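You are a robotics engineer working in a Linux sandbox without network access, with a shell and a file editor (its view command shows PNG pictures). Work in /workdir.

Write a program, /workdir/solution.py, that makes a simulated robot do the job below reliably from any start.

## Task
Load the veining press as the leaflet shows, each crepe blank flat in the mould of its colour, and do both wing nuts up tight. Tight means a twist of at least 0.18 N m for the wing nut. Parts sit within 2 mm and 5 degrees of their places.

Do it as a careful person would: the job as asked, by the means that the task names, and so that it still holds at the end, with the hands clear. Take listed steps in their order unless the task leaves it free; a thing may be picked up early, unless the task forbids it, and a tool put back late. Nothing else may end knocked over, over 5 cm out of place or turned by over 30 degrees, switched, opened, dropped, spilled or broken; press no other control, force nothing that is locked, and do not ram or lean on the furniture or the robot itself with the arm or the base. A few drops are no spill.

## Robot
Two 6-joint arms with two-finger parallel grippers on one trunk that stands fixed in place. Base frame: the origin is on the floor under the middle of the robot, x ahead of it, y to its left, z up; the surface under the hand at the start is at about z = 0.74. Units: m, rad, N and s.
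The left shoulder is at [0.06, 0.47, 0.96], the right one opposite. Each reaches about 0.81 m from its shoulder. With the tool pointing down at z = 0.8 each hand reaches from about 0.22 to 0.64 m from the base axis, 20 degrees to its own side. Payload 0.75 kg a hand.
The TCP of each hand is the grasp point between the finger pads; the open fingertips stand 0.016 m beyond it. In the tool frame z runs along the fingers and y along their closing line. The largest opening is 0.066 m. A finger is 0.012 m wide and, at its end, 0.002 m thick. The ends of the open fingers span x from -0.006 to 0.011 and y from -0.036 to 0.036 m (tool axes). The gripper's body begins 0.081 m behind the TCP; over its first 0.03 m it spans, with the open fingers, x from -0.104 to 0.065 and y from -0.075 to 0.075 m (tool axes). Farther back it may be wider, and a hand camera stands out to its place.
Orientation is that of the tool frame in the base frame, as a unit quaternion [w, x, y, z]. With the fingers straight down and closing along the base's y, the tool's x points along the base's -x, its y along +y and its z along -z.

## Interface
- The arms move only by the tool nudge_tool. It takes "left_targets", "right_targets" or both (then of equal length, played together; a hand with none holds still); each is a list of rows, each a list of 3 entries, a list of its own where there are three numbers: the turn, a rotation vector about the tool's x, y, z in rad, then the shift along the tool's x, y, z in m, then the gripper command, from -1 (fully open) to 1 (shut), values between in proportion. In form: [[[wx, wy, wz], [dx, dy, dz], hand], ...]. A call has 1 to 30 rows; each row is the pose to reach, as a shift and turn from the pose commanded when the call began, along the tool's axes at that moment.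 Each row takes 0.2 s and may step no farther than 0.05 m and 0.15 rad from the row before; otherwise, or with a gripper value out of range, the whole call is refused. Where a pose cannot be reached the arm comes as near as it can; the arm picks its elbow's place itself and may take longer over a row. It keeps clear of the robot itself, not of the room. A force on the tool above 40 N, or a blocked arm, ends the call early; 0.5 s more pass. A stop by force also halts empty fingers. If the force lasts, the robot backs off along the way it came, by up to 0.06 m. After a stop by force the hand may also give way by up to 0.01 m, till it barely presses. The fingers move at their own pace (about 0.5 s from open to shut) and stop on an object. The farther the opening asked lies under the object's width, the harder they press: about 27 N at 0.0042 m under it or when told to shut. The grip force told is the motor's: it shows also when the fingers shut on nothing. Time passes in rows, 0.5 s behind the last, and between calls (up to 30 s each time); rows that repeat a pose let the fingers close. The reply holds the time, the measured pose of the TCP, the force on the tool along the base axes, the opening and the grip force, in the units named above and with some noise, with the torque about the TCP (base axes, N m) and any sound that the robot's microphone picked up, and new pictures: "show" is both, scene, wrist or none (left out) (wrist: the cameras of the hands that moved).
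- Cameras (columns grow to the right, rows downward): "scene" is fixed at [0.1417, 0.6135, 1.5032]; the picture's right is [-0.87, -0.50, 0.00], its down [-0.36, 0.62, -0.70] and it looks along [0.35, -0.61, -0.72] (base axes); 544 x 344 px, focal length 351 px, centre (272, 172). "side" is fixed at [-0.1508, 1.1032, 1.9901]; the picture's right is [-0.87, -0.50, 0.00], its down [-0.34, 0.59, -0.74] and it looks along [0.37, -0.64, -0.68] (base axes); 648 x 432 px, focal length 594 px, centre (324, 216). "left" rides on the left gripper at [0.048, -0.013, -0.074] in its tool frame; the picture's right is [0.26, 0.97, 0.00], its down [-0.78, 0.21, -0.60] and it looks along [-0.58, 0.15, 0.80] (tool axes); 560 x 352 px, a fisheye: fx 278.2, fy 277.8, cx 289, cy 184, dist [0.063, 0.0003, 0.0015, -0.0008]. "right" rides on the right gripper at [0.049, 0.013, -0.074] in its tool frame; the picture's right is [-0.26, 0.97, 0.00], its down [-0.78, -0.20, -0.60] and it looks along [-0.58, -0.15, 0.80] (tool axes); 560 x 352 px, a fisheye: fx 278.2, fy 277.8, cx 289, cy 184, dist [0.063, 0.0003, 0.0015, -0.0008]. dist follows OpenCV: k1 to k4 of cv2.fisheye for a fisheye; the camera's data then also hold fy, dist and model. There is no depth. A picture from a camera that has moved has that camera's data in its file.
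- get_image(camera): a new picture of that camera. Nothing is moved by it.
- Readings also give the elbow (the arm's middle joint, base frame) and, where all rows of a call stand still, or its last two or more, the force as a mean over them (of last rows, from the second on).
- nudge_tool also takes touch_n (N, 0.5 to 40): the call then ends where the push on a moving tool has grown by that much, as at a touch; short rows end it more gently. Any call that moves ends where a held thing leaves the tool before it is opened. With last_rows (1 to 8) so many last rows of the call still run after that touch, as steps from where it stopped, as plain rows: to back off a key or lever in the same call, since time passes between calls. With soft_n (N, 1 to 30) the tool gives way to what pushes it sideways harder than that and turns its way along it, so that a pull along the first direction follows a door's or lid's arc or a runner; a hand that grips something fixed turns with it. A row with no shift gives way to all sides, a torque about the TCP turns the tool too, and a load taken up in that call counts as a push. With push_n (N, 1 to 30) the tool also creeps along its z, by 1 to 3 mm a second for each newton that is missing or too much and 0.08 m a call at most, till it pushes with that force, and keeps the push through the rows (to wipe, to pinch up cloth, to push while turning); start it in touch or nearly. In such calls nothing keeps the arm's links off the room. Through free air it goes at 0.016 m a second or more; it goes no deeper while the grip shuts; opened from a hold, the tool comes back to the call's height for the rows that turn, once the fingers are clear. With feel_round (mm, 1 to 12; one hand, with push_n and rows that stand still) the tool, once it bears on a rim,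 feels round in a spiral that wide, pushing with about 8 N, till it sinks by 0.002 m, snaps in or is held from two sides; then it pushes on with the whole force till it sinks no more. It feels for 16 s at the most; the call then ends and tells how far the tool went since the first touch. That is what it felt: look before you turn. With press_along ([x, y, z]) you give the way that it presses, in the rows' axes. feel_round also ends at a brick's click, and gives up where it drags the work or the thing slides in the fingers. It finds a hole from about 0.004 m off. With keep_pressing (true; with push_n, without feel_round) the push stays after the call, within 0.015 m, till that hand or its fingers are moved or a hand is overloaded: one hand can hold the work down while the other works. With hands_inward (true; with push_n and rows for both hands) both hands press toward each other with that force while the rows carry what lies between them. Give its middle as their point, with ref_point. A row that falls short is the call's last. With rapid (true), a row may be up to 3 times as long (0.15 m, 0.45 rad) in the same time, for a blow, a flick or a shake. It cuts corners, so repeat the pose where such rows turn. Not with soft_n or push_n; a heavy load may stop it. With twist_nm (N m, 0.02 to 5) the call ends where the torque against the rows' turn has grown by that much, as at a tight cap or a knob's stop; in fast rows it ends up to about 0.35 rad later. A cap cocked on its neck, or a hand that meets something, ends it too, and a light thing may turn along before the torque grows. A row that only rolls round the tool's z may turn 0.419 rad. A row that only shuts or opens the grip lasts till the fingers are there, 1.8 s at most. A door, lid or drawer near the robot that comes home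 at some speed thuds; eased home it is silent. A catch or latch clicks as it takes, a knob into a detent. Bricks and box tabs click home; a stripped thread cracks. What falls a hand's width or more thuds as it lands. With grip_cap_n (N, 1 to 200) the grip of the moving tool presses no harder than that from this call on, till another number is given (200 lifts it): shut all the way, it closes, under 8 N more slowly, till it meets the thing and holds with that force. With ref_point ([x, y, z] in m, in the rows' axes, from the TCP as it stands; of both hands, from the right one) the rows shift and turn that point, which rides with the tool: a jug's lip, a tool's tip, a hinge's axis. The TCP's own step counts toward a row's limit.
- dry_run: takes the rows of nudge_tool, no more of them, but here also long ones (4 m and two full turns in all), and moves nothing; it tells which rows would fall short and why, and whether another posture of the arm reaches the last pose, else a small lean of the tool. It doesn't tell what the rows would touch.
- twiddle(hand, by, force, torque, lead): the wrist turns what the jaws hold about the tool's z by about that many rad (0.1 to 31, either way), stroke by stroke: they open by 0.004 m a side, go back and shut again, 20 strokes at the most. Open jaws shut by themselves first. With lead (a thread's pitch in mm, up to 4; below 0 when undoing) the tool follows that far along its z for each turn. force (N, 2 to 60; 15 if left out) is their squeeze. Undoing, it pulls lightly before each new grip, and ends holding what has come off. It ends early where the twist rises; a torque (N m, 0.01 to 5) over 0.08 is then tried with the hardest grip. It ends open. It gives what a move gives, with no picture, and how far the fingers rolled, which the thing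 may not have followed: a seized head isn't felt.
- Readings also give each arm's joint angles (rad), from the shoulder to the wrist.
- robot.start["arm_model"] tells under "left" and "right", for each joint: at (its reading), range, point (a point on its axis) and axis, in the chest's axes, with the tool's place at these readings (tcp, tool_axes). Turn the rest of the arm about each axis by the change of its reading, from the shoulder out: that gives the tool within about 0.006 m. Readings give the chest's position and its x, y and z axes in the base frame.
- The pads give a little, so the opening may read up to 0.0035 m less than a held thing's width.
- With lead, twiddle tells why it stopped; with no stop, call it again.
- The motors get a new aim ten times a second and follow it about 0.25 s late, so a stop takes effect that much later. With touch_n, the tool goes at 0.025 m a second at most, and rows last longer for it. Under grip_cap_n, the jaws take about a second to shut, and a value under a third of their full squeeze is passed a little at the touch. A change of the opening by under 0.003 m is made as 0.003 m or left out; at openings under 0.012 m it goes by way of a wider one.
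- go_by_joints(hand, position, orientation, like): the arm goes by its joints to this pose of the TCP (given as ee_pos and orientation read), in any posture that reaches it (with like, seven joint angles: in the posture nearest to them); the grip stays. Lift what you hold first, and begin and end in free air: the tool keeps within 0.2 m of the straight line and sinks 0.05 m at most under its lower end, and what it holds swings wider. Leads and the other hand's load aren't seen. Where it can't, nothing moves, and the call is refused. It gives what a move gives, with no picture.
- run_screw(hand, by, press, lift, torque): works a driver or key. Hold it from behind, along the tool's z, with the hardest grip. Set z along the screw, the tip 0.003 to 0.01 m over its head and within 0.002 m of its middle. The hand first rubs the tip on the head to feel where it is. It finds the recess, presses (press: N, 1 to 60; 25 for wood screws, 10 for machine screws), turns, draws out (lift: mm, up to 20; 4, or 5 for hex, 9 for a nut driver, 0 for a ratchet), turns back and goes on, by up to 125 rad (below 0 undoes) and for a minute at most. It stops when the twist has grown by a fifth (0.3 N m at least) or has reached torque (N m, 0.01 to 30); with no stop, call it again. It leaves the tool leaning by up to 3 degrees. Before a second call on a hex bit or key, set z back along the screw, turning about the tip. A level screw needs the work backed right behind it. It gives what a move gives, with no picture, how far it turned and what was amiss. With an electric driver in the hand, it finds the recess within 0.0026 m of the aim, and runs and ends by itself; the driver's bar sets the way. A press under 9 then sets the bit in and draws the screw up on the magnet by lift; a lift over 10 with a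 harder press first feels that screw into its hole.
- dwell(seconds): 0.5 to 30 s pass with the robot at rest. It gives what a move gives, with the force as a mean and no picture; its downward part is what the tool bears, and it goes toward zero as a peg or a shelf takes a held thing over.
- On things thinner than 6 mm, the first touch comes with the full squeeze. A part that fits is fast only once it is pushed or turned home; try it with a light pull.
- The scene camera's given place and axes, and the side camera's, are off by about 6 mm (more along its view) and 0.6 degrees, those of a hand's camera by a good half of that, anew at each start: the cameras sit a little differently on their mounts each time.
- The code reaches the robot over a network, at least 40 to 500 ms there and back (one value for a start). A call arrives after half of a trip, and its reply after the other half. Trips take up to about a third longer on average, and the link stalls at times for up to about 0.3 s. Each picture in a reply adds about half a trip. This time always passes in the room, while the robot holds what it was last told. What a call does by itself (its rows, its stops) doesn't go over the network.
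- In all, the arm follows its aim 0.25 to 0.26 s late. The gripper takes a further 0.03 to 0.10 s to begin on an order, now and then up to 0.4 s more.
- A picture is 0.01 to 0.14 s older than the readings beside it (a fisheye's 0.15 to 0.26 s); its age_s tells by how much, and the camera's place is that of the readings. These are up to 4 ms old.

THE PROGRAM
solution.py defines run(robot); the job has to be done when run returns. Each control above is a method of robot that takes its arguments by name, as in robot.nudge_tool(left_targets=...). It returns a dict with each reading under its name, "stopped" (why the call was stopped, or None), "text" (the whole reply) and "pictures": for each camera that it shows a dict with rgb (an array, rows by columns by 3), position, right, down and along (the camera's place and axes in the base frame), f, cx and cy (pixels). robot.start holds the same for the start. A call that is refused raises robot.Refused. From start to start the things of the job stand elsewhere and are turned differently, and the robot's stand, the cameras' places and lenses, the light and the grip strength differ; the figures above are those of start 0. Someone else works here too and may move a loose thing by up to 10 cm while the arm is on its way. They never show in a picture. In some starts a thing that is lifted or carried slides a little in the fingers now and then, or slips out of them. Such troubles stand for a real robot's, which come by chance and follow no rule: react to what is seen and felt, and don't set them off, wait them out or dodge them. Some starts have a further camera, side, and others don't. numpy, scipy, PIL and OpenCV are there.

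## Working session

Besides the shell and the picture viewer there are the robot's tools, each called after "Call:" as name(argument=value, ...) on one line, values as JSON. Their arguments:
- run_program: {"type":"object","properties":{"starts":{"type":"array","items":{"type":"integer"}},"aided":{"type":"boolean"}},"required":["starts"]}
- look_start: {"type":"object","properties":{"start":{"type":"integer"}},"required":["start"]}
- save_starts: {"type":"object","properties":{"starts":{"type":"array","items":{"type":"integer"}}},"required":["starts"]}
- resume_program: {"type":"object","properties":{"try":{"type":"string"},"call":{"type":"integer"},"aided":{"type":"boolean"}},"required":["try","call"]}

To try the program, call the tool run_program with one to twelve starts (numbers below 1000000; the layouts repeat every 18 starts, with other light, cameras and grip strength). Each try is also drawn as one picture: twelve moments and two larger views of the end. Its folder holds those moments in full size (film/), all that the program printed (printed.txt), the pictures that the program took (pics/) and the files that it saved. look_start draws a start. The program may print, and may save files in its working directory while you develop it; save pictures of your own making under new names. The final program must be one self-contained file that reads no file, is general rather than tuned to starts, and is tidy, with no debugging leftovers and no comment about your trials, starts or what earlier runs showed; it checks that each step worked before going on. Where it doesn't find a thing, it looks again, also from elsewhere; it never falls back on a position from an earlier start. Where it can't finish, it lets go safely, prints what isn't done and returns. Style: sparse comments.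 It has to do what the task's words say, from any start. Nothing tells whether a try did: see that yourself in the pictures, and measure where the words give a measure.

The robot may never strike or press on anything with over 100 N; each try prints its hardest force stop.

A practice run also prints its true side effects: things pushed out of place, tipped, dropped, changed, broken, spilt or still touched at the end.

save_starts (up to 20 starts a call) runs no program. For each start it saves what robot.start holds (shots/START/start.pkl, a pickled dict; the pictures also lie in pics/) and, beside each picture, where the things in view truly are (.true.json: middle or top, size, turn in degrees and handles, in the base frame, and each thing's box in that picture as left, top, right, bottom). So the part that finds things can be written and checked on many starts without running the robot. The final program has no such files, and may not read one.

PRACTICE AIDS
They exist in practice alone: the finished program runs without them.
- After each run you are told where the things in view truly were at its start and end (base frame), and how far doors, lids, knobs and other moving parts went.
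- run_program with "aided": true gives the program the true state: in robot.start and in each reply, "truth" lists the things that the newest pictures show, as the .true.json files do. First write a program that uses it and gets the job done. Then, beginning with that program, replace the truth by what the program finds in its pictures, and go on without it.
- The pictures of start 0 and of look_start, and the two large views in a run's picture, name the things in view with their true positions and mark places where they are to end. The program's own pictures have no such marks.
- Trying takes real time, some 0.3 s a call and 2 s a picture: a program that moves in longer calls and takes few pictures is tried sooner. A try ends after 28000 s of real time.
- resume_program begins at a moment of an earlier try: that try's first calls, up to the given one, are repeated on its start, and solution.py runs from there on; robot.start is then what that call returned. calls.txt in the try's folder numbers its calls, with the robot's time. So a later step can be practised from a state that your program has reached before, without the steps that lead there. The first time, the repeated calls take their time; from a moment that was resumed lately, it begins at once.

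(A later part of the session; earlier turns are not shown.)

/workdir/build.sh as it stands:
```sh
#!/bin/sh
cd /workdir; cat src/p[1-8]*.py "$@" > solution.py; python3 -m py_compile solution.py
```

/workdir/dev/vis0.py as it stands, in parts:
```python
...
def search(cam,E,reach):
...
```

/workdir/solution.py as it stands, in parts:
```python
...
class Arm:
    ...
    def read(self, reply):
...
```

Call:
resume_program(try="085_start63", call=304)

```text
start 63: the program ran to its end; ended at 1760 s after 803 calls; force stops 0; side effects: none; picture: runs/086_start63/film.png
truly, at the start (base frame, m): veining press base middle [0.526, 0.013, 0.788], turned -151.0 degrees; leaf mould middle [0.56, 0.256, 0.773], turned -96.0 degrees; wired leaf blank middle [0.678, -0.264, 0.767], turned -92.0 degrees; petal mould middle [0.409, 0.273, 0.773], turned -96.0 degrees; wired petal blank middle [0.613, -0.262, 0.767], turned -92.0 degrees; cover mould middle [0.636, 0.248, 0.773], turned -96.0 degrees; pressure plate middle [0.485, 0.264, 0.773], turned -96.0 degrees; thick washer middle [0.48, -0.198, 0.767], turned -92.0 degrees; thick washer middle [0.476, -0.318, 0.767], turned -92.0 degrees; wing nut middle [0.679, -0.136, 0.747], turned -23.0 degrees; wing nut middle [0.556, -0.337, 0.766], turned -55.0 degrees; blank board middle [0.578, -0.261, 0.755], turned -92.0 degrees; blue linen napkin middle [0.527, -0.56, 0.76], its own corners [[0.514, -0.562, 0.741], [0.455, -0.616, 0.741], [0.544, -0.592, 0.787], [0.643, -0.537, 0.741]], 16% lying open; mould board middle [0.523, 0.26, 0.753], turned -96.0 degrees
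truly, at the end (base frame, m): veining press base middle [0.313, -0.027, 0.788], turned -175.0 degrees; leaf mould middle [0.313, -0.026, 0.769], turned -175.0 degrees; wired leaf blank middle [0.313, -0.026, 0.773], turned 5.0 degrees; petal mould middle [0.409, 0.273, 0.773], turned -96.0 degrees; wired petal blank middle [0.569, -0.271, 0.767], turned -84.0 degrees; cover mould middle [0.636, 0.248, 0.773], turned -96.0 degrees; pressure plate middle [0.485, 0.264, 0.773], turned -96.0 degrees; thick washer middle [0.429, -0.225, 0.767], turned -84.0 degrees; thick washer middle [0.441, -0.344, 0.767], turned -84.0 degrees; wing nut middle [0.679, -0.136, 0.747], turned -23.0 degrees; wing nut middle [0.523, -0.353, 0.766], turned -47.0 degrees; mould board middle [0.523, 0.26, 0.753], turned -96.0 degrees; yellow t-shirt middle [0.568, 0.618, 0.775], its own corners (two of the hem, then the upper outer ends) [[0.628, 0.643, 0.741], [0.578, 0.596, 0.741], [0.464, 0.63, 0.742], [0.544, 0.658, 0.741]], the middle of its top edge [0.553, 0.639, 0.817], 17% lying open; blank board middle [0.534, -0.275, 0.755], turned -84.0 degrees
```

```bash
cd /workdir; r=$(ls -d runs/* | tail -1); echo $r; grep -E "in_mould|slide|>>|!!|==|Error|File" $r/dbg.txt | cut -c1-140
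```

```text
runs/086_start63
 743 #43 in_mould (308.8 -31.0 771.5 yaw 4.7 tilt 0.0 roll 0) [ 0.11  0.38  0.75 -0.63  0.47  0.17] play [-0.17  0.34 -0.  ]
 743 #43 == lay_blank_leaf_blank OK
 760 #49 in_mould (308.9 -31.0 771.7 yaw 4.8 tilt 0.0 roll 0) [-0.25  0.21  0.47 -0.28 -0.29  0.05] play [-0.06  0.33 -0.  ]
 760 #49 >> off [2. 0. 0.]
 786 #69 slide_blank right leaf blank -> None
 808 #80 in_mould (308.8 -31.0 771.6 yaw 4.7 tilt 0.0 roll 0) [ 1.82 -0.15  1.    1.07 -0.68 -0.25] play [-0.22  0.18 -0.  ]
 869 #134 slide_blank right leaf blank -> None
 883 #142 in_mould (308.9 -30.8 771.6 yaw 4.7 tilt 0.0 roll 0) [ 0.56 -0.38  0.72 -0.4   0.11  0.66] play [-0.2  -0.05 -0.  ]
 883 #142 == lay_blank_leaf_blank OK
 901 #149 in_mould (308.9 -30.7 771.5 yaw 4.7 tilt 0.0 roll 0) [ 0.5  -0.32  0.9   0.87 -1.38  0.18] play [-0.27 -0.03 -0.  ]
 901 #149 >> off [-1.47  1.35  0.  ]
 989 #230 slide_blank right leaf blank -> None
1011 #242 in_mould (309.0 -30.5 771.7 yaw 4.7 tilt 0.0 roll 0) [-1.93  0.85  0.55 -0.34 -0.48  0.05] play [-0.29 -0.18 -0.  ]
1086 #311 slide_blank right leaf blank -> None
1102 #319 in_mould (309.0 -30.3 771.8 yaw 4.8 tilt 0.0 roll 0) [-0.19  0.08  0.21  0.17 -0.42  0.1 ] play [-0.37 -0.47 -0.  ]
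1102 #319 == lay_blank_leaf_blank OK
1118 #326 in_mould (309.0 -30.3 771.4 yaw 4.7 tilt 0.0 roll 0) [-0.07  0.15  0.59 -0.44 -0.56  0.57] play [-0.3  -0.37 -0.  ]
1118 #326 >> off [ 0.17 -1.99  0.  ]
1143 #345 slide_blank right leaf blank -> None
1167 #356 in_mould (309.0 -30.4 771.3 yaw 4.7 tilt 0.0 roll 0) [ 0.81 -1.74  0.64  1.35  0.42  0.05] play [-0.44 -0.44 -0.  ]
1242 #424 slide_blank right leaf blank -> None
1255 #431 in_mould (308.8 -30.5 771.4 yaw 4.7 tilt 0.0 roll 0) [ 0.46 -0.02  0.5   0.09 -0.25 -0.1 ] play [-0.22 -0.15 -0.  ]
1255 #431 == lay_blank_leaf_blank OK
1272 #437 in_mould (308.8 -30.5 771.7 yaw 4.7 tilt 0.0 roll 0) [ 0.53 -0.06  0.83 -1.3  -0.21 -0.17] play [-0.13 -0.3  -0.  ]
1272 #437 >> off [1.22 1.59 0.  ]
1360 #518 slide_blank right leaf blank -> None
1380 #530 in_mould (308.5 -30.4 771.9 yaw 4.7 tilt 0.0 roll 0) [ 1.26  1.92  1.04 -0.71 -0.33 -0.02] play [-0.04 -0.25 -0.  ]
1404 #549 slide_blank right leaf blank -> None
1420 #558 in_mould (308.5 -30.5 771.7 yaw 4.8 tilt 0.0 roll 0) [ 0.3  -0.32  0.44 -0.75 -0.36  0.3 ] play [ 0.05 -0.25 -0.  ]
1420 #558 == lay_blank_leaf_blank OK
1436 #565 in_mould (308.4 -30.6 771.7 yaw 4.7 tilt 0.0 roll 0) [ 0.1  -0.39  0.86 -0.53 -0.95 -0.37] play [ 0.01 -0.16 -0.  ]
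1436 #565 >> off [-1.97 -0.35  0.  ]
1465 #587 slide_blank right leaf blank -> None
1484 #598 in_mould (308.5 -30.5 771.5 yaw 4.7 tilt 0.0 roll 0) [-1.84 -0.2   0.66  0.41 -0.37  0.03] play [-0.01 -0.23 -0.  ]
1508 #615 slide_blank right leaf blank -> None
1524 #622 in_mould (308.7 -30.1 771.2 yaw 4.8 tilt 0.0 roll 0) [-0.11 -0.52  0.56  0.31 -0.82  0.21] play [-0.03 -0.47 -0.  ]
1524 #622 == lay_blank_leaf_blank OK
1537 #629 in_mould (309.1 -30.2 771.3 yaw 4.8 tilt 0.0 roll 0) [ 0.05 -0.75  0.59 -1.15 -0.74  0.18] play [-0.07 -0.44 -0.  ]
1537 #629 >> off [ 1.69 -1.07  0.  ]
1578 #664 slide_blank right leaf blank -> None
1600 #675 in_mould (308.9 -29.9 771.0 yaw 4.8 tilt 0.0 roll 0) [ 1.98 -0.99  0.56  1.   -0.3   0.27] play [-0.15 -0.41 -0.  ]
1634 #702 slide_blank right leaf blank -> None
1649 #709 in_mould (308.9 -30.2 772.0 yaw 4.8 tilt 0.0 roll 0) [1.08 0.26 0.91 0.05 0.05 0.89] play [-0.15 -0.4  -0.  ]
1747 #796 slide_blank right leaf blank -> None
1760 #803 in_mould (308.9 -29.9 771.2 yaw 4.7 tilt 0.0 roll 0) [-0.38  0.33  0.5   0.39 -0.52 -0.2 ] play [-0.24 -0.45 -0.  ]
1760 #803 == lay_blank_leaf_blank OK
```

```bash
cd /workdir; ./build.sh; rm -rf tmp/src_v4; cp -r src tmp/src_v4; wc -l solution.py; python3 -m pyflakes solution.py 2>&1 | head; python3 - <<'E'
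import ast,re,collections
s=open('/workdir/solution.py').read();t=ast.parse(s)
names=[n.name for n in ast.walk(t) if isinstance(n,(ast.FunctionDef,ast.ClassDef))]
for n in t.body:
    if isinstance(n,ast.Assign):
        for x in n.targets: names+=[m.id for m in ast.walk(x) if isinstance(m,ast.Name)]
print('used once:',[n for n in set(names) if len(re.findall(r'\b'+n+r'\b',s))<2])
print([l for l in s.split('\n') if re.search(r'open\(|pickle|truth|print\(|import ',l)])
print([l.strip() for l in s.split('\n') if '#' in l and '-----' not in l])
E
```

```text
2269 solution.py
python3.13: No module named pyflakes
used once: ['run']
['import contextlib', 'import functools', 'import itertools', 'import cv2', 'import numpy as np', 'from scipy.spatial.transform import Rotation', '                print(f"Trouble: {trouble}")', '    print("Not done: " + ", ".join(step[0] for step in steps) if steps else "Done.")']
["# What is calibrated: joint zeros, the camera's seat, its lens, and the arm's mount.", "# Redness and yellowness beyond the table's, from log ratios of the channels: lowest and highest of each.", '# Stands and pegs on the blank board: x, y, length, width, top.', "# The robot's own stand and shoulders, and the room's sides.", '# A washer that has tipped up between the pads is wiped flat by coming down at a slant.', "# Pairs of points by which a nut can be pinched: across its hub, and the hub's two faces.", 'DROP_DRIFT = 0.0009  # a blank lands this much ahead of where the hand camera sees it', 'LIFT_DRIFT = 0.0006  # fingertips that stop pressing draw it about this much toward the shoulder']
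```

Call:
run_program(starts=[66,67,68,69,70,71,72,73])

```text
start 66: the program ran to its end; ended at 2495 s after 1248 calls; force stops 0; side effects: none; picture: runs/087_start66/film.png
truly, at the start (base frame, m): veining press base middle [0.602, -0.088, 0.788], turned 11.0 degrees; leaf mould middle [0.556, 0.261, 0.773], turned -117.0 degrees; wired leaf blank middle [0.681, -0.296, 0.767], turned -89.0 degrees; petal mould middle [0.42, 0.329, 0.773], turned -117.0 degrees; wired petal blank middle [0.616, -0.297, 0.767], turned -89.0 degrees; cover mould middle [0.624, 0.227, 0.773], turned -117.0 degrees; pressure plate middle [0.488, 0.295, 0.773], turned -117.0 degrees; thick washer middle [0.48, -0.238, 0.767], turned -89.0 degrees; thick washer middle [0.482, -0.358, 0.767], turned -89.0 degrees; wing nut middle [0.575, -0.22, 0.766], turned 158.0 degrees; wing nut middle [0.542, -0.318, 0.766], turned -102.0 degrees; blank board middle [0.581, -0.297, 0.755], turned -89.0 degrees; mould board middle [0.522, 0.278, 0.753], turned -117.0 degrees; blue linen napkin middle [0.527, -0.61, 0.76], its own corners [[0.514, -0.612, 0.741], [0.455, -0.666, 0.741], [0.544, -0.642, 0.787], [0.643, -0.587, 0.741]], 16% lying open
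truly, at the end (base frame, m): veining press base middle [0.303, -0.03, 0.788], turned -23.0 degrees; leaf mould middle [0.303, -0.031, 0.769], turned 157.0 degrees; wired leaf blank middle [0.303, -0.031, 0.773], turned -23.0 degrees; petal mould middle [0.302, -0.03, 0.783], turned 157.0 degrees; wired petal blank middle [0.303, -0.031, 0.787], turned 157.0 degrees; cover mould middle [0.303, -0.03, 0.797], turned 157.0 degrees; pressure plate middle [0.303, -0.03, 0.811], turned 157.0 degrees; thick washer middle [0.242, -0.005, 0.819], turned 94.0 degrees; thick washer middle [0.363, -0.056, 0.819], turned 49.0 degrees; wing nut middle [0.242, -0.005, 0.831], turned 7.0 degrees; wing nut middle [0.364, -0.056, 0.831], turned -4.0 degrees; mould board middle [0.522, 0.278, 0.753], turned -117.0 degrees; blank board middle [0.578, -0.297, 0.755], turned -92.0 degrees; blue linen napkin middle [0.527, -0.61, 0.76], its own corners [[0.514, -0.612, 0.741], [0.455, -0.666, 0.741], [0.544, -0.642, 0.787], [0.643, -0.587, 0.741]], 16% lying open; yellow t-shirt middle [0.568, 0.568, 0.775], its own corners (two of the hem, then the upper outer ends) [[0.628, 0.593, 0.741], [0.578, 0.546, 0.741], [0.464, 0.58, 0.742], [0.544, 0.608, 0.741]], the middle of its top edge [0.553, 0.589, 0.817], 17% lying open
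Trouble: the left arm was stopped on its way
Trouble: the right arm does not reach
Done.

start 67: the program ran to its end; ended at 2368 s after 1273 calls; force stops 0; side effects: none; picture: runs/087_start67/film.png
truly, at the start (base frame, m): veining press base middle [0.551, 0.013, 0.788], turned 16.0 degrees; leaf mould middle [0.552, 0.257, 0.773], turned -109.0 degrees; wired leaf blank middle [0.686, -0.343, 0.767], turned -92.0 degrees; petal mould middle [0.409, 0.306, 0.773], turned -109.0 degrees; wired petal blank middle [0.621, -0.34, 0.767], turned -92.0 degrees; cover mould middle [0.624, 0.232, 0.773], turned -109.0 degrees; pressure plate middle [0.48, 0.282, 0.773], turned -109.0 degrees; thick washer middle [0.488, -0.276, 0.767], turned -92.0 degrees; thick washer middle [0.484, -0.396, 0.767], turned -92.0 degrees; wing nut middle [0.612, -0.428, 0.766], turned 155.0 degrees; wing nut middle [0.561, -0.333, 0.766], turned 82.0 degrees; blank board middle [0.586, -0.339, 0.755], turned -92.0 degrees; mould board middle [0.516, 0.269, 0.753], turned -109.0 degrees
truly, at the end (base frame, m): veining press base middle [0.308, -0.016, 0.788], turned -22.0 degrees; leaf mould middle [0.308, -0.016, 0.769], turned 158.0 degrees; wired leaf blank middle [0.308, -0.016, 0.773], turned -21.0 degrees; petal mould middle [0.308, -0.016, 0.783], turned 158.0 degrees; wired petal blank middle [0.308, -0.016, 0.787], turned -21.0 degrees; cover mould middle [0.308, -0.016, 0.797], turned 158.0 degrees; pressure plate middle [0.308, -0.017, 0.811], turned 158.0 degrees; thick washer middle [0.247, 0.008, 0.819], turned 75.0 degrees; thick washer middle [0.369, -0.041, 0.819], turned 56.0 degrees; wing nut middle [0.369, -0.041, 0.831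], turned -7.0 degrees; wing nut middle [0.247, 0.008, 0.831], turned -7.0 degrees; mould board middle [0.516, 0.269, 0.753], turned -109.0 degrees; blank board middle [0.583, -0.339, 0.755], turned -95.0 degrees; yellow t-shirt middle [0.568, 0.568, 0.775], its own corners (two of the hem, then the upper outer ends) [[0.628, 0.593, 0.741], [0.578, 0.546, 0.741], [0.464, 0.58, 0.742], [0.544, 0.608, 0.741]], the middle of its top edge [0.553, 0.589, 0.817], 17% lying open; blue linen napkin middle [0.527, -0.61, 0.76], its own corners [[0.514, -0.612, 0.741], [0.455, -0.666, 0.741], [0.544, -0.642, 0.787], [0.643, -0.587, 0.741]], 16% lying open
Done.

start 68: the program ran to its end; ended at 2704 s after 1358 calls; force stops 0; side effects: none; picture: runs/087_start68/film.png
truly, at the start (base frame, m): veining press base middle [0.562, -0.062, 0.788], turned 88.0 degrees; leaf mould middle [0.565, 0.248, 0.773], turned -101.0 degrees; wired leaf blank middle [0.685, -0.305, 0.767], turned -90.0 degrees; petal mould middle [0.416, 0.276, 0.773], turned -101.0 degrees; wired petal blank middle [0.62, -0.305, 0.767], turned -90.0 degrees; cover mould middle [0.64, 0.234, 0.773], turned -101.0 degrees; pressure plate middle [0.491, 0.262, 0.773], turned -101.0 degrees; thick washer middle [0.485, -0.245, 0.767], turned -90.0 degrees; thick washer middle [0.485, -0.365, 0.767], turned -90.0 degrees; wing nut middle [0.521, -0.435, 0.748], turned -18.0 degrees; wing nut middle [0.55, -0.365, 0.768], turned -90.0 degrees; blank board middle [0.585, -0.305, 0.755], turned -90.0 degrees; mould board middle [0.528, 0.255, 0.753], turned -101.0 degrees; blue linen napkin middle [0.527, -0.61, 0.76], its own corners [[0.514, -0.612, 0.741], [0.455, -0.666,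 0.741], [0.544, -0.642, 0.787], [0.643, -0.587, 0.741]], 16% lying open
truly, at the end (base frame, m): veining press base middle [0.31, -0.022, 0.788], turned 159.0 degrees; leaf mould middle [0.309, -0.022, 0.769], turned 159.0 degrees; wired leaf blank middle [0.309, -0.022, 0.773], turned -21.0 degrees; petal mould middle [0.309, -0.022, 0.783], turned 159.0 degrees; wired petal blank middle [0.309, -0.023, 0.787], turned -21.0 degrees; cover mould middle [0.309, -0.022, 0.797], turned 159.0 degrees; pressure plate middle [0.309, -0.022, 0.811], turned 159.0 degrees; thick washer middle [0.248, 0.001, 0.819], turned 69.0 degrees; thick washer middle [0.371, -0.046, 0.819], turned 57.0 degrees; wing nut middle [0.248, 0.001, 0.831], turned 6.0 degrees; wing nut middle [0.371, -0.045, 0.831], turned -8.0 degrees; mould board middle [0.528, 0.255, 0.753], turned -101.0 degrees; blank board middle [0.577, -0.305, 0.755], turned -86.0 degrees; yellow t-shirt middle [0.568, 0.568, 0.775], its own corners (two of the hem, then the upper outer ends) [[0.628, 0.593, 0.741], [0.578, 0.546, 0.741], [0.464, 0.58, 0.742], [0.544, 0.608, 0.741]], the middle of its top edge [0.553, 0.589, 0.817], 17% lying open; blue linen napkin middle [0.527, -0.61, 0.76], its own corners [[0.514, -0.612, 0.741], [0.455, -0.666, 0.741], [0.544, -0.642, 0.787], [0.643, -0.587, 0.741]], 16% lying open
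Done.

start 69: the program ran to its end; ended at 2599 s after 1312 calls; force stops 0; side effects: none; picture: runs/087_start69/film.png
truly, at the start (base frame, m): veining press base middle [0.572, 0.102, 0.788], turned 16.0 degrees; leaf mould middle [0.56, 0.353, 0.773], turned -71.0 degrees; wired leaf blank middle [0.685, -0.195, 0.767], turned -87.0 degrees; petal mould middle [0.417, 0.302, 0.773], turned -71.0 degrees; wired petal blank middle [0.62, -0.198, 0.767], turned -87.0 degrees; cover mould middle [0.632, 0.378, 0.773], turned -71.0 degrees; pressure plate middle [0.489, 0.328, 0.773], turned -71.0 degrees; thick washer middle [0.483, -0.145, 0.767], turned -87.0 degrees; thick washer middle [0.488, -0.265, 0.767], turned -87.0 degrees; wing nut middle [0.538, -0.315, 0.752], turned -166.0 degrees; wing nut middle [0.539, -0.238, 0.766], turned -163.0 degrees; blank board middle [0.585, -0.2, 0.755], turned -87.0 degrees
truly, at the end (base frame, m): veining press base middle [0.307, -0.027, 0.788], turned -1.0 degrees; leaf mould middle [0.307, -0.027, 0.769], turned 179.0 degrees; wired leaf blank middle [0.307, -0.027, 0.773], turned -1.0 degrees; petal mould middle [0.307, -0.028, 0.783], turned 179.0 degrees; wired petal blank middle [0.307, -0.027, 0.787], turned -1.0 degrees; cover mould middle [0.307, -0.028, 0.797], turned 179.0 degrees; pressure plate middle [0.307, -0.028, 0.811], turned 179.0 degrees; thick washer middle [0.374, -0.029, 0.819], turned 36.0 degrees; thick washer middle [0.242, -0.026, 0.819], turned 67.0 degrees; wing nut middle [0.241, -0.026, 0.831], turned 1.0 degrees; wing nut middle [0.373, -0.029, 0.831], turned -10.0 degrees; mould board middle [0.525, 0.34, 0.753], turned -71.0 degrees; blue linen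 napkin middle [0.527, -0.51, 0.76], its own corners [[0.514, -0.512, 0.741], [0.455, -0.566, 0.741], [0.544, -0.542, 0.787], [0.643, -0.487, 0.741]], 16% lying open; blank board middle [0.578, -0.196, 0.755], turned -95.0 degrees; yellow t-shirt middle [0.568, 0.668, 0.775], its own corners (two of the hem, then the upper outer ends) [[0.628, 0.693, 0.741], [0.578, 0.646, 0.741], [0.464, 0.68, 0.742], [0.544, 0.708, 0.741]], the middle of its top edge [0.553, 0.689, 0.817], 17% lying open
Trouble: the wing nut was not found
Done.

start 70: the program ran to its end; ended at 2238 s after 1094 calls; force stops 0; side effects: none; picture: runs/087_start70/film.png
truly, at the start (base frame, m): veining press base middle [0.582, 0.132, 0.788], turned 10.0 degrees; leaf mould middle [0.572, 0.391, 0.773], turned -80.0 degrees; wired leaf blank middle [0.675, -0.262, 0.767], turned -100.0 degrees; petal mould middle [0.422, 0.364, 0.773], turned -80.0 degrees; wired petal blank middle [0.611, -0.251, 0.767], turned -100.0 degrees; cover mould middle [0.647, 0.404, 0.773], turned -80.0 degrees; pressure plate middle [0.497, 0.377, 0.773], turned -80.0 degrees; thick washer middle [0.488, -0.17, 0.767], turned -100.0 degrees; thick washer middle [0.468, -0.288, 0.767], turned -100.0 degrees; wing nut middle [0.605, -0.131, 0.751], turned 48.0 degrees; wing nut middle [0.452, -0.328, 0.766], turned 155.0 degrees; blank board middle [0.577, -0.245, 0.755], turned -100.0 degrees
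truly, at the end (base frame, m): veining press base middle [0.305, -0.036, 0.788], turned 37.0 degrees; leaf mould middle [0.304, -0.036, 0.769], turned 37.0 degrees; wired leaf blank middle [0.304, -0.036, 0.773], turned 36.0 degrees; petal mould middle [0.305, -0.037, 0.783], turned 37.0 degrees; wired petal blank middle [0.305, -0.036, 0.787], turned 36.0 degrees; cover mould middle [0.305, -0.037, 0.797], turned 37.0 degrees; pressure plate middle [0.305, -0.035, 0.811], turned 37.0 degrees; thick washer middle [0.357, 0.003, 0.819], turned 54.0 degrees; thick washer middle [0.252, -0.075, 0.819], turned 81.0 degrees; wing nut middle [0.252, -0.076, 0.831], turned 98.0 degrees; wing nut middle [0.358, 0.003, 0.831], turned -10.0 degrees; blue linen napkin middle [0.527, -0.51, 0.76], its own corners [[0.515, -0.512, 0.741], [0.455, -0.566, 0.741], [0.544, -0.542, 0.787], [0.643, -0.487, 0.741]], 16% lying open; mould board middle [0.535, 0.384, 0.753], turned -80.0 degrees; blank board middle [0.573, -0.248, 0.755], turned -104.0 degrees; yellow t-shirt middle [0.568, 0.668, 0.775], its own corners (two of the hem, then the upper outer ends) [[0.628, 0.693, 0.741], [0.577, 0.646, 0.741], [0.464, 0.68, 0.742], [0.544, 0.708, 0.741]], the middle of its top edge [0.552, 0.689, 0.817], 17% lying open
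Trouble: a wing nut is not between the fingers
Done.

start 71: the program ran to its end; ended at 2614 s after 1362 calls; force stops 0; side effects: none; picture: runs/087_start71/film.png
truly, at the start (base frame, m): veining press base middle [0.496, -0.015, 0.788], turned 132.0 degrees; leaf mould middle [0.604, 0.244, 0.773], turned -88.0 degrees; wired leaf blank middle [0.674, -0.346, 0.767], turned -99.0 degrees; petal mould middle [0.452, 0.238, 0.773], turned -88.0 degrees; wired petal blank middle [0.61, -0.335, 0.767], turned -99.0 degrees; cover mould middle [0.68, 0.246, 0.773], turned -88.0 degrees; pressure plate middle [0.528, 0.241, 0.773], turned -88.0 degrees; thick washer middle [0.486, -0.254, 0.767], turned -99.0 degrees; thick washer middle [0.467, -0.373, 0.767], turned -99.0 degrees; wing nut middle [0.476, -0.189, 0.748], turned -147.0 degrees; wing nut middle [0.551, -0.414, 0.766], turned -145.0 degrees; blank board middle [0.575, -0.33, 0.755], turned -99.0 degrees; blue linen napkin middle [0.527, -0.61, 0.76], its own corners [[0.514, -0.612, 0.741], [0.455, -0.666, 0.741], [0.544, -0.642, 0.787], [0.643, -0.587, 0.741]], 16% lying open; mould board middle [0.566, 0.242, 0.753], turned -88.0 degrees
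truly, at the end (base frame, m): veining press base middle [0.309, -0.013, 0.788], turned 171.0 degrees; leaf mould middle [0.309, -0.012, 0.769], turned 171.0 degrees; wired leaf blank middle [0.309, -0.013, 0.773], turned -9.0 degrees; petal mould middle [0.309, -0.012, 0.783], turned 171.0 degrees; wired petal blank middle [0.309, -0.012, 0.787], turned -9.0 degrees; cover mould middle [0.309, -0.012, 0.797], turned 171.0 degrees; pressure plate middle [0.309, -0.014, 0.811], turned 171.0 degrees; thick washer middle [0.244, -0.003, 0.819], turned 43.0 degrees; thick washer middle [0.374, -0.023, 0.819], turned 51.0 degrees; wing nut middle [0.243, -0.003, 0.831], turned -17.0 degrees; wing nut middle [0.374, -0.023, 0.831], turned -17.0 degrees; blank board middle [0.571, -0.33, 0.755], turned -101.0 degrees; yellow t-shirt middle [0.568, 0.568, 0.775], its own corners (two of the hem, then the upper outer ends) [[0.628, 0.593, 0.741], [0.578, 0.546, 0.741], [0.464, 0.58, 0.742], [0.544, 0.608, 0.741]], the middle of its top edge [0.553, 0.589, 0.817], 17% lying open; blue linen napkin middle [0.527, -0.61, 0.76], its own corners [[0.514, -0.612, 0.741], [0.455, -0.666, 0.741], [0.544, -0.642, 0.787], [0.643, -0.587, 0.741]], 16% lying open; mould board middle [0.566, 0.242, 0.753], turned -88.0 degrees
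Trouble: the right arm was stopped on its way
Trouble: the right arm was stopped on its way
Done.

start 72: the program ran to its end; ended at 2402 s after 1259 calls; force stops 0; side effects: none; picture: runs/087_start72/film.png
truly, at the start (base frame, m): veining press base middle [0.572, 0.012, 0.788], turned 27.0 degrees; leaf mould middle [0.555, 0.334, 0.773], turned -81.0 degrees; wired leaf blank middle [0.673, -0.246, 0.767], turned -100.0 degrees; petal mould middle [0.405, 0.311, 0.773], turned -81.0 degrees; wired petal blank middle [0.609, -0.234, 0.767], turned -100.0 degrees; cover mould middle [0.63, 0.346, 0.773], turned -81.0 degrees; pressure plate middle [0.48, 0.322, 0.773], turned -81.0 degrees; thick washer middle [0.487, -0.152, 0.767], turned -100.0 degrees; thick washer middle [0.466, -0.27, 0.767], turned -100.0 degrees; wing nut middle [0.637, -0.146, 0.766], turned -91.0 degrees; wing nut middle [0.545, -0.324, 0.766], turned 115.0 degrees; blank board middle [0.575, -0.228, 0.755], turned -100.0 degrees; blue linen napkin middle [0.527, -0.51, 0.76], its own corners [[0.514, -0.512, 0.741], [0.455, -0.566, 0.741], [0.544, -0.542, 0.787], [0.643, -0.487, 0.741]], 16% lying open
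truly, at the end (base frame, m): veining press base middle [0.307, -0.034, 0.788], turned 12.0 degrees; leaf mould middle [0.307, -0.034, 0.769], turned -168.0 degrees; wired leaf blank middle [0.308, -0.034, 0.773], turned 12.0 degrees; petal mould middle [0.306, -0.034, 0.783], turned -168.0 degrees; wired petal blank middle [0.307, -0.034, 0.787], turned 12.0 degrees; cover mould middle [0.307, -0.034, 0.797], turned -168.0 degrees; pressure plate middle [0.307, -0.034, 0.811], turned -168.0 degrees; thick washer middle [0.372, -0.02, 0.819], turned 24.0 degrees; thick washer middle [0.242, -0.048, 0.819], turned 64.0 degrees; wing nut middle [0.371, -0.02, 0.831], turned -7.0 degrees; wing nut middle [0.242, -0.048, 0.831], turned 4.0 degrees; blue linen napkin middle [0.527, -0.51, 0.76], its own corners [[0.514, -0.512, 0.741], [0.455, -0.566, 0.741], [0.544, -0.542, 0.787], [0.643, -0.487, 0.741]], 16% lying open; mould board middle [0.517, 0.328, 0.753], turned -81.0 degrees; blank board middle [0.57, -0.229, 0.755], turned -104.0 degrees; yellow t-shirt middle [0.568, 0.668, 0.775], its own corners (two of the hem, then the upper outer ends) [[0.628, 0.693, 0.741], [0.578, 0.646, 0.741], [0.464, 0.68, 0.742], [0.544, 0.708, 0.741]], the middle of its top edge [0.553, 0.689, 0.817], 17% lying open
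Trouble: the right arm was stopped on its way
Done.

start 73: the program ran to its end; ended at 2373 s after 1174 calls; force stops 0; side effects: none; picture: runs/087_start73/film.png
truly, at the start (base frame, m): veining press base middle [0.535, 0.102, 0.788], turned -11.0 degrees; leaf mould middle [0.564, 0.377, 0.773], turned -86.0 degrees; wired leaf blank middle [0.682, -0.205, 0.767], turned -90.0 degrees; petal mould middle [0.413, 0.366, 0.773], turned -86.0 degrees; wired petal blank middle [0.617, -0.205, 0.767], turned -90.0 degrees; cover mould middle [0.64, 0.383, 0.773], turned -86.0 degrees; pressure plate middle [0.488, 0.371, 0.773], turned -86.0 degrees; thick washer middle [0.481, -0.146, 0.767], turned -90.0 degrees; thick washer middle [0.482, -0.266, 0.767], turned -90.0 degrees; wing nut middle [0.532, -0.089, 0.75], turned 25.0 degrees; wing nut middle [0.51, -0.302, 0.766], turned -11.0 degrees
truly, at the end (base frame, m): veining press base middle [0.312, -0.037, 0.788], turned 30.0 degrees; leaf mould middle [0.312, -0.037, 0.769], turned 30.0 degrees; wired leaf blank middle [0.312, -0.036, 0.773], turned 30.0 degrees; petal mould middle [0.312, -0.037, 0.783], turned 30.0 degrees; wired petal blank middle [0.312, -0.037, 0.787], turned 30.0 degrees; cover mould middle [0.312, -0.037, 0.797], turned 30.0 degrees; pressure plate middle [0.312, -0.038, 0.811], turned 30.0 degrees; thick washer middle [0.37, -0.005, 0.819], turned 41.0 degrees; thick washer middle [0.256, -0.07, 0.819], turned 62.0 degrees; wing nut middle [0.255, -0.071, 0.831], turned 180.0 degrees; wing nut middle [0.369, -0.004, 0.831], turned -10.0 degrees; mould board middle [0.526, 0.374, 0.753], turned -86.0 degrees; blue linen napkin middle [0.527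, -0.51, 0.76], its own corners [[0.514, -0.512, 0.741], [0.455, -0.566, 0.741], [0.544, -0.542, 0.787], [0.643, -0.487, 0.741]], 16% lying open; blank board middle [0.575, -0.205, 0.755], turned -95.0 degrees; yellow t-shirt middle [0.568, 0.668, 0.775], its own corners (two of the hem, then the upper outer ends) [[0.628, 0.693, 0.741], [0.578, 0.646, 0.741], [0.464, 0.68, 0.742], [0.544, 0.708, 0.741]], the middle of its top edge [0.553, 0.689, 0.817], 17% lying open
Done.
```

```bash
cd /workdir && wc -l solution.py && diff -r src tmp/src_v4 && echo same && python3 -m py_compile solution.py && echo ok && ls runs | tail -10
```

```text
2269 solution.py
same
ok
085_start65
086_start63
087_start66
087_start67
087_start68
087_start69
087_start70
087_start71
087_start72
087_start73
```

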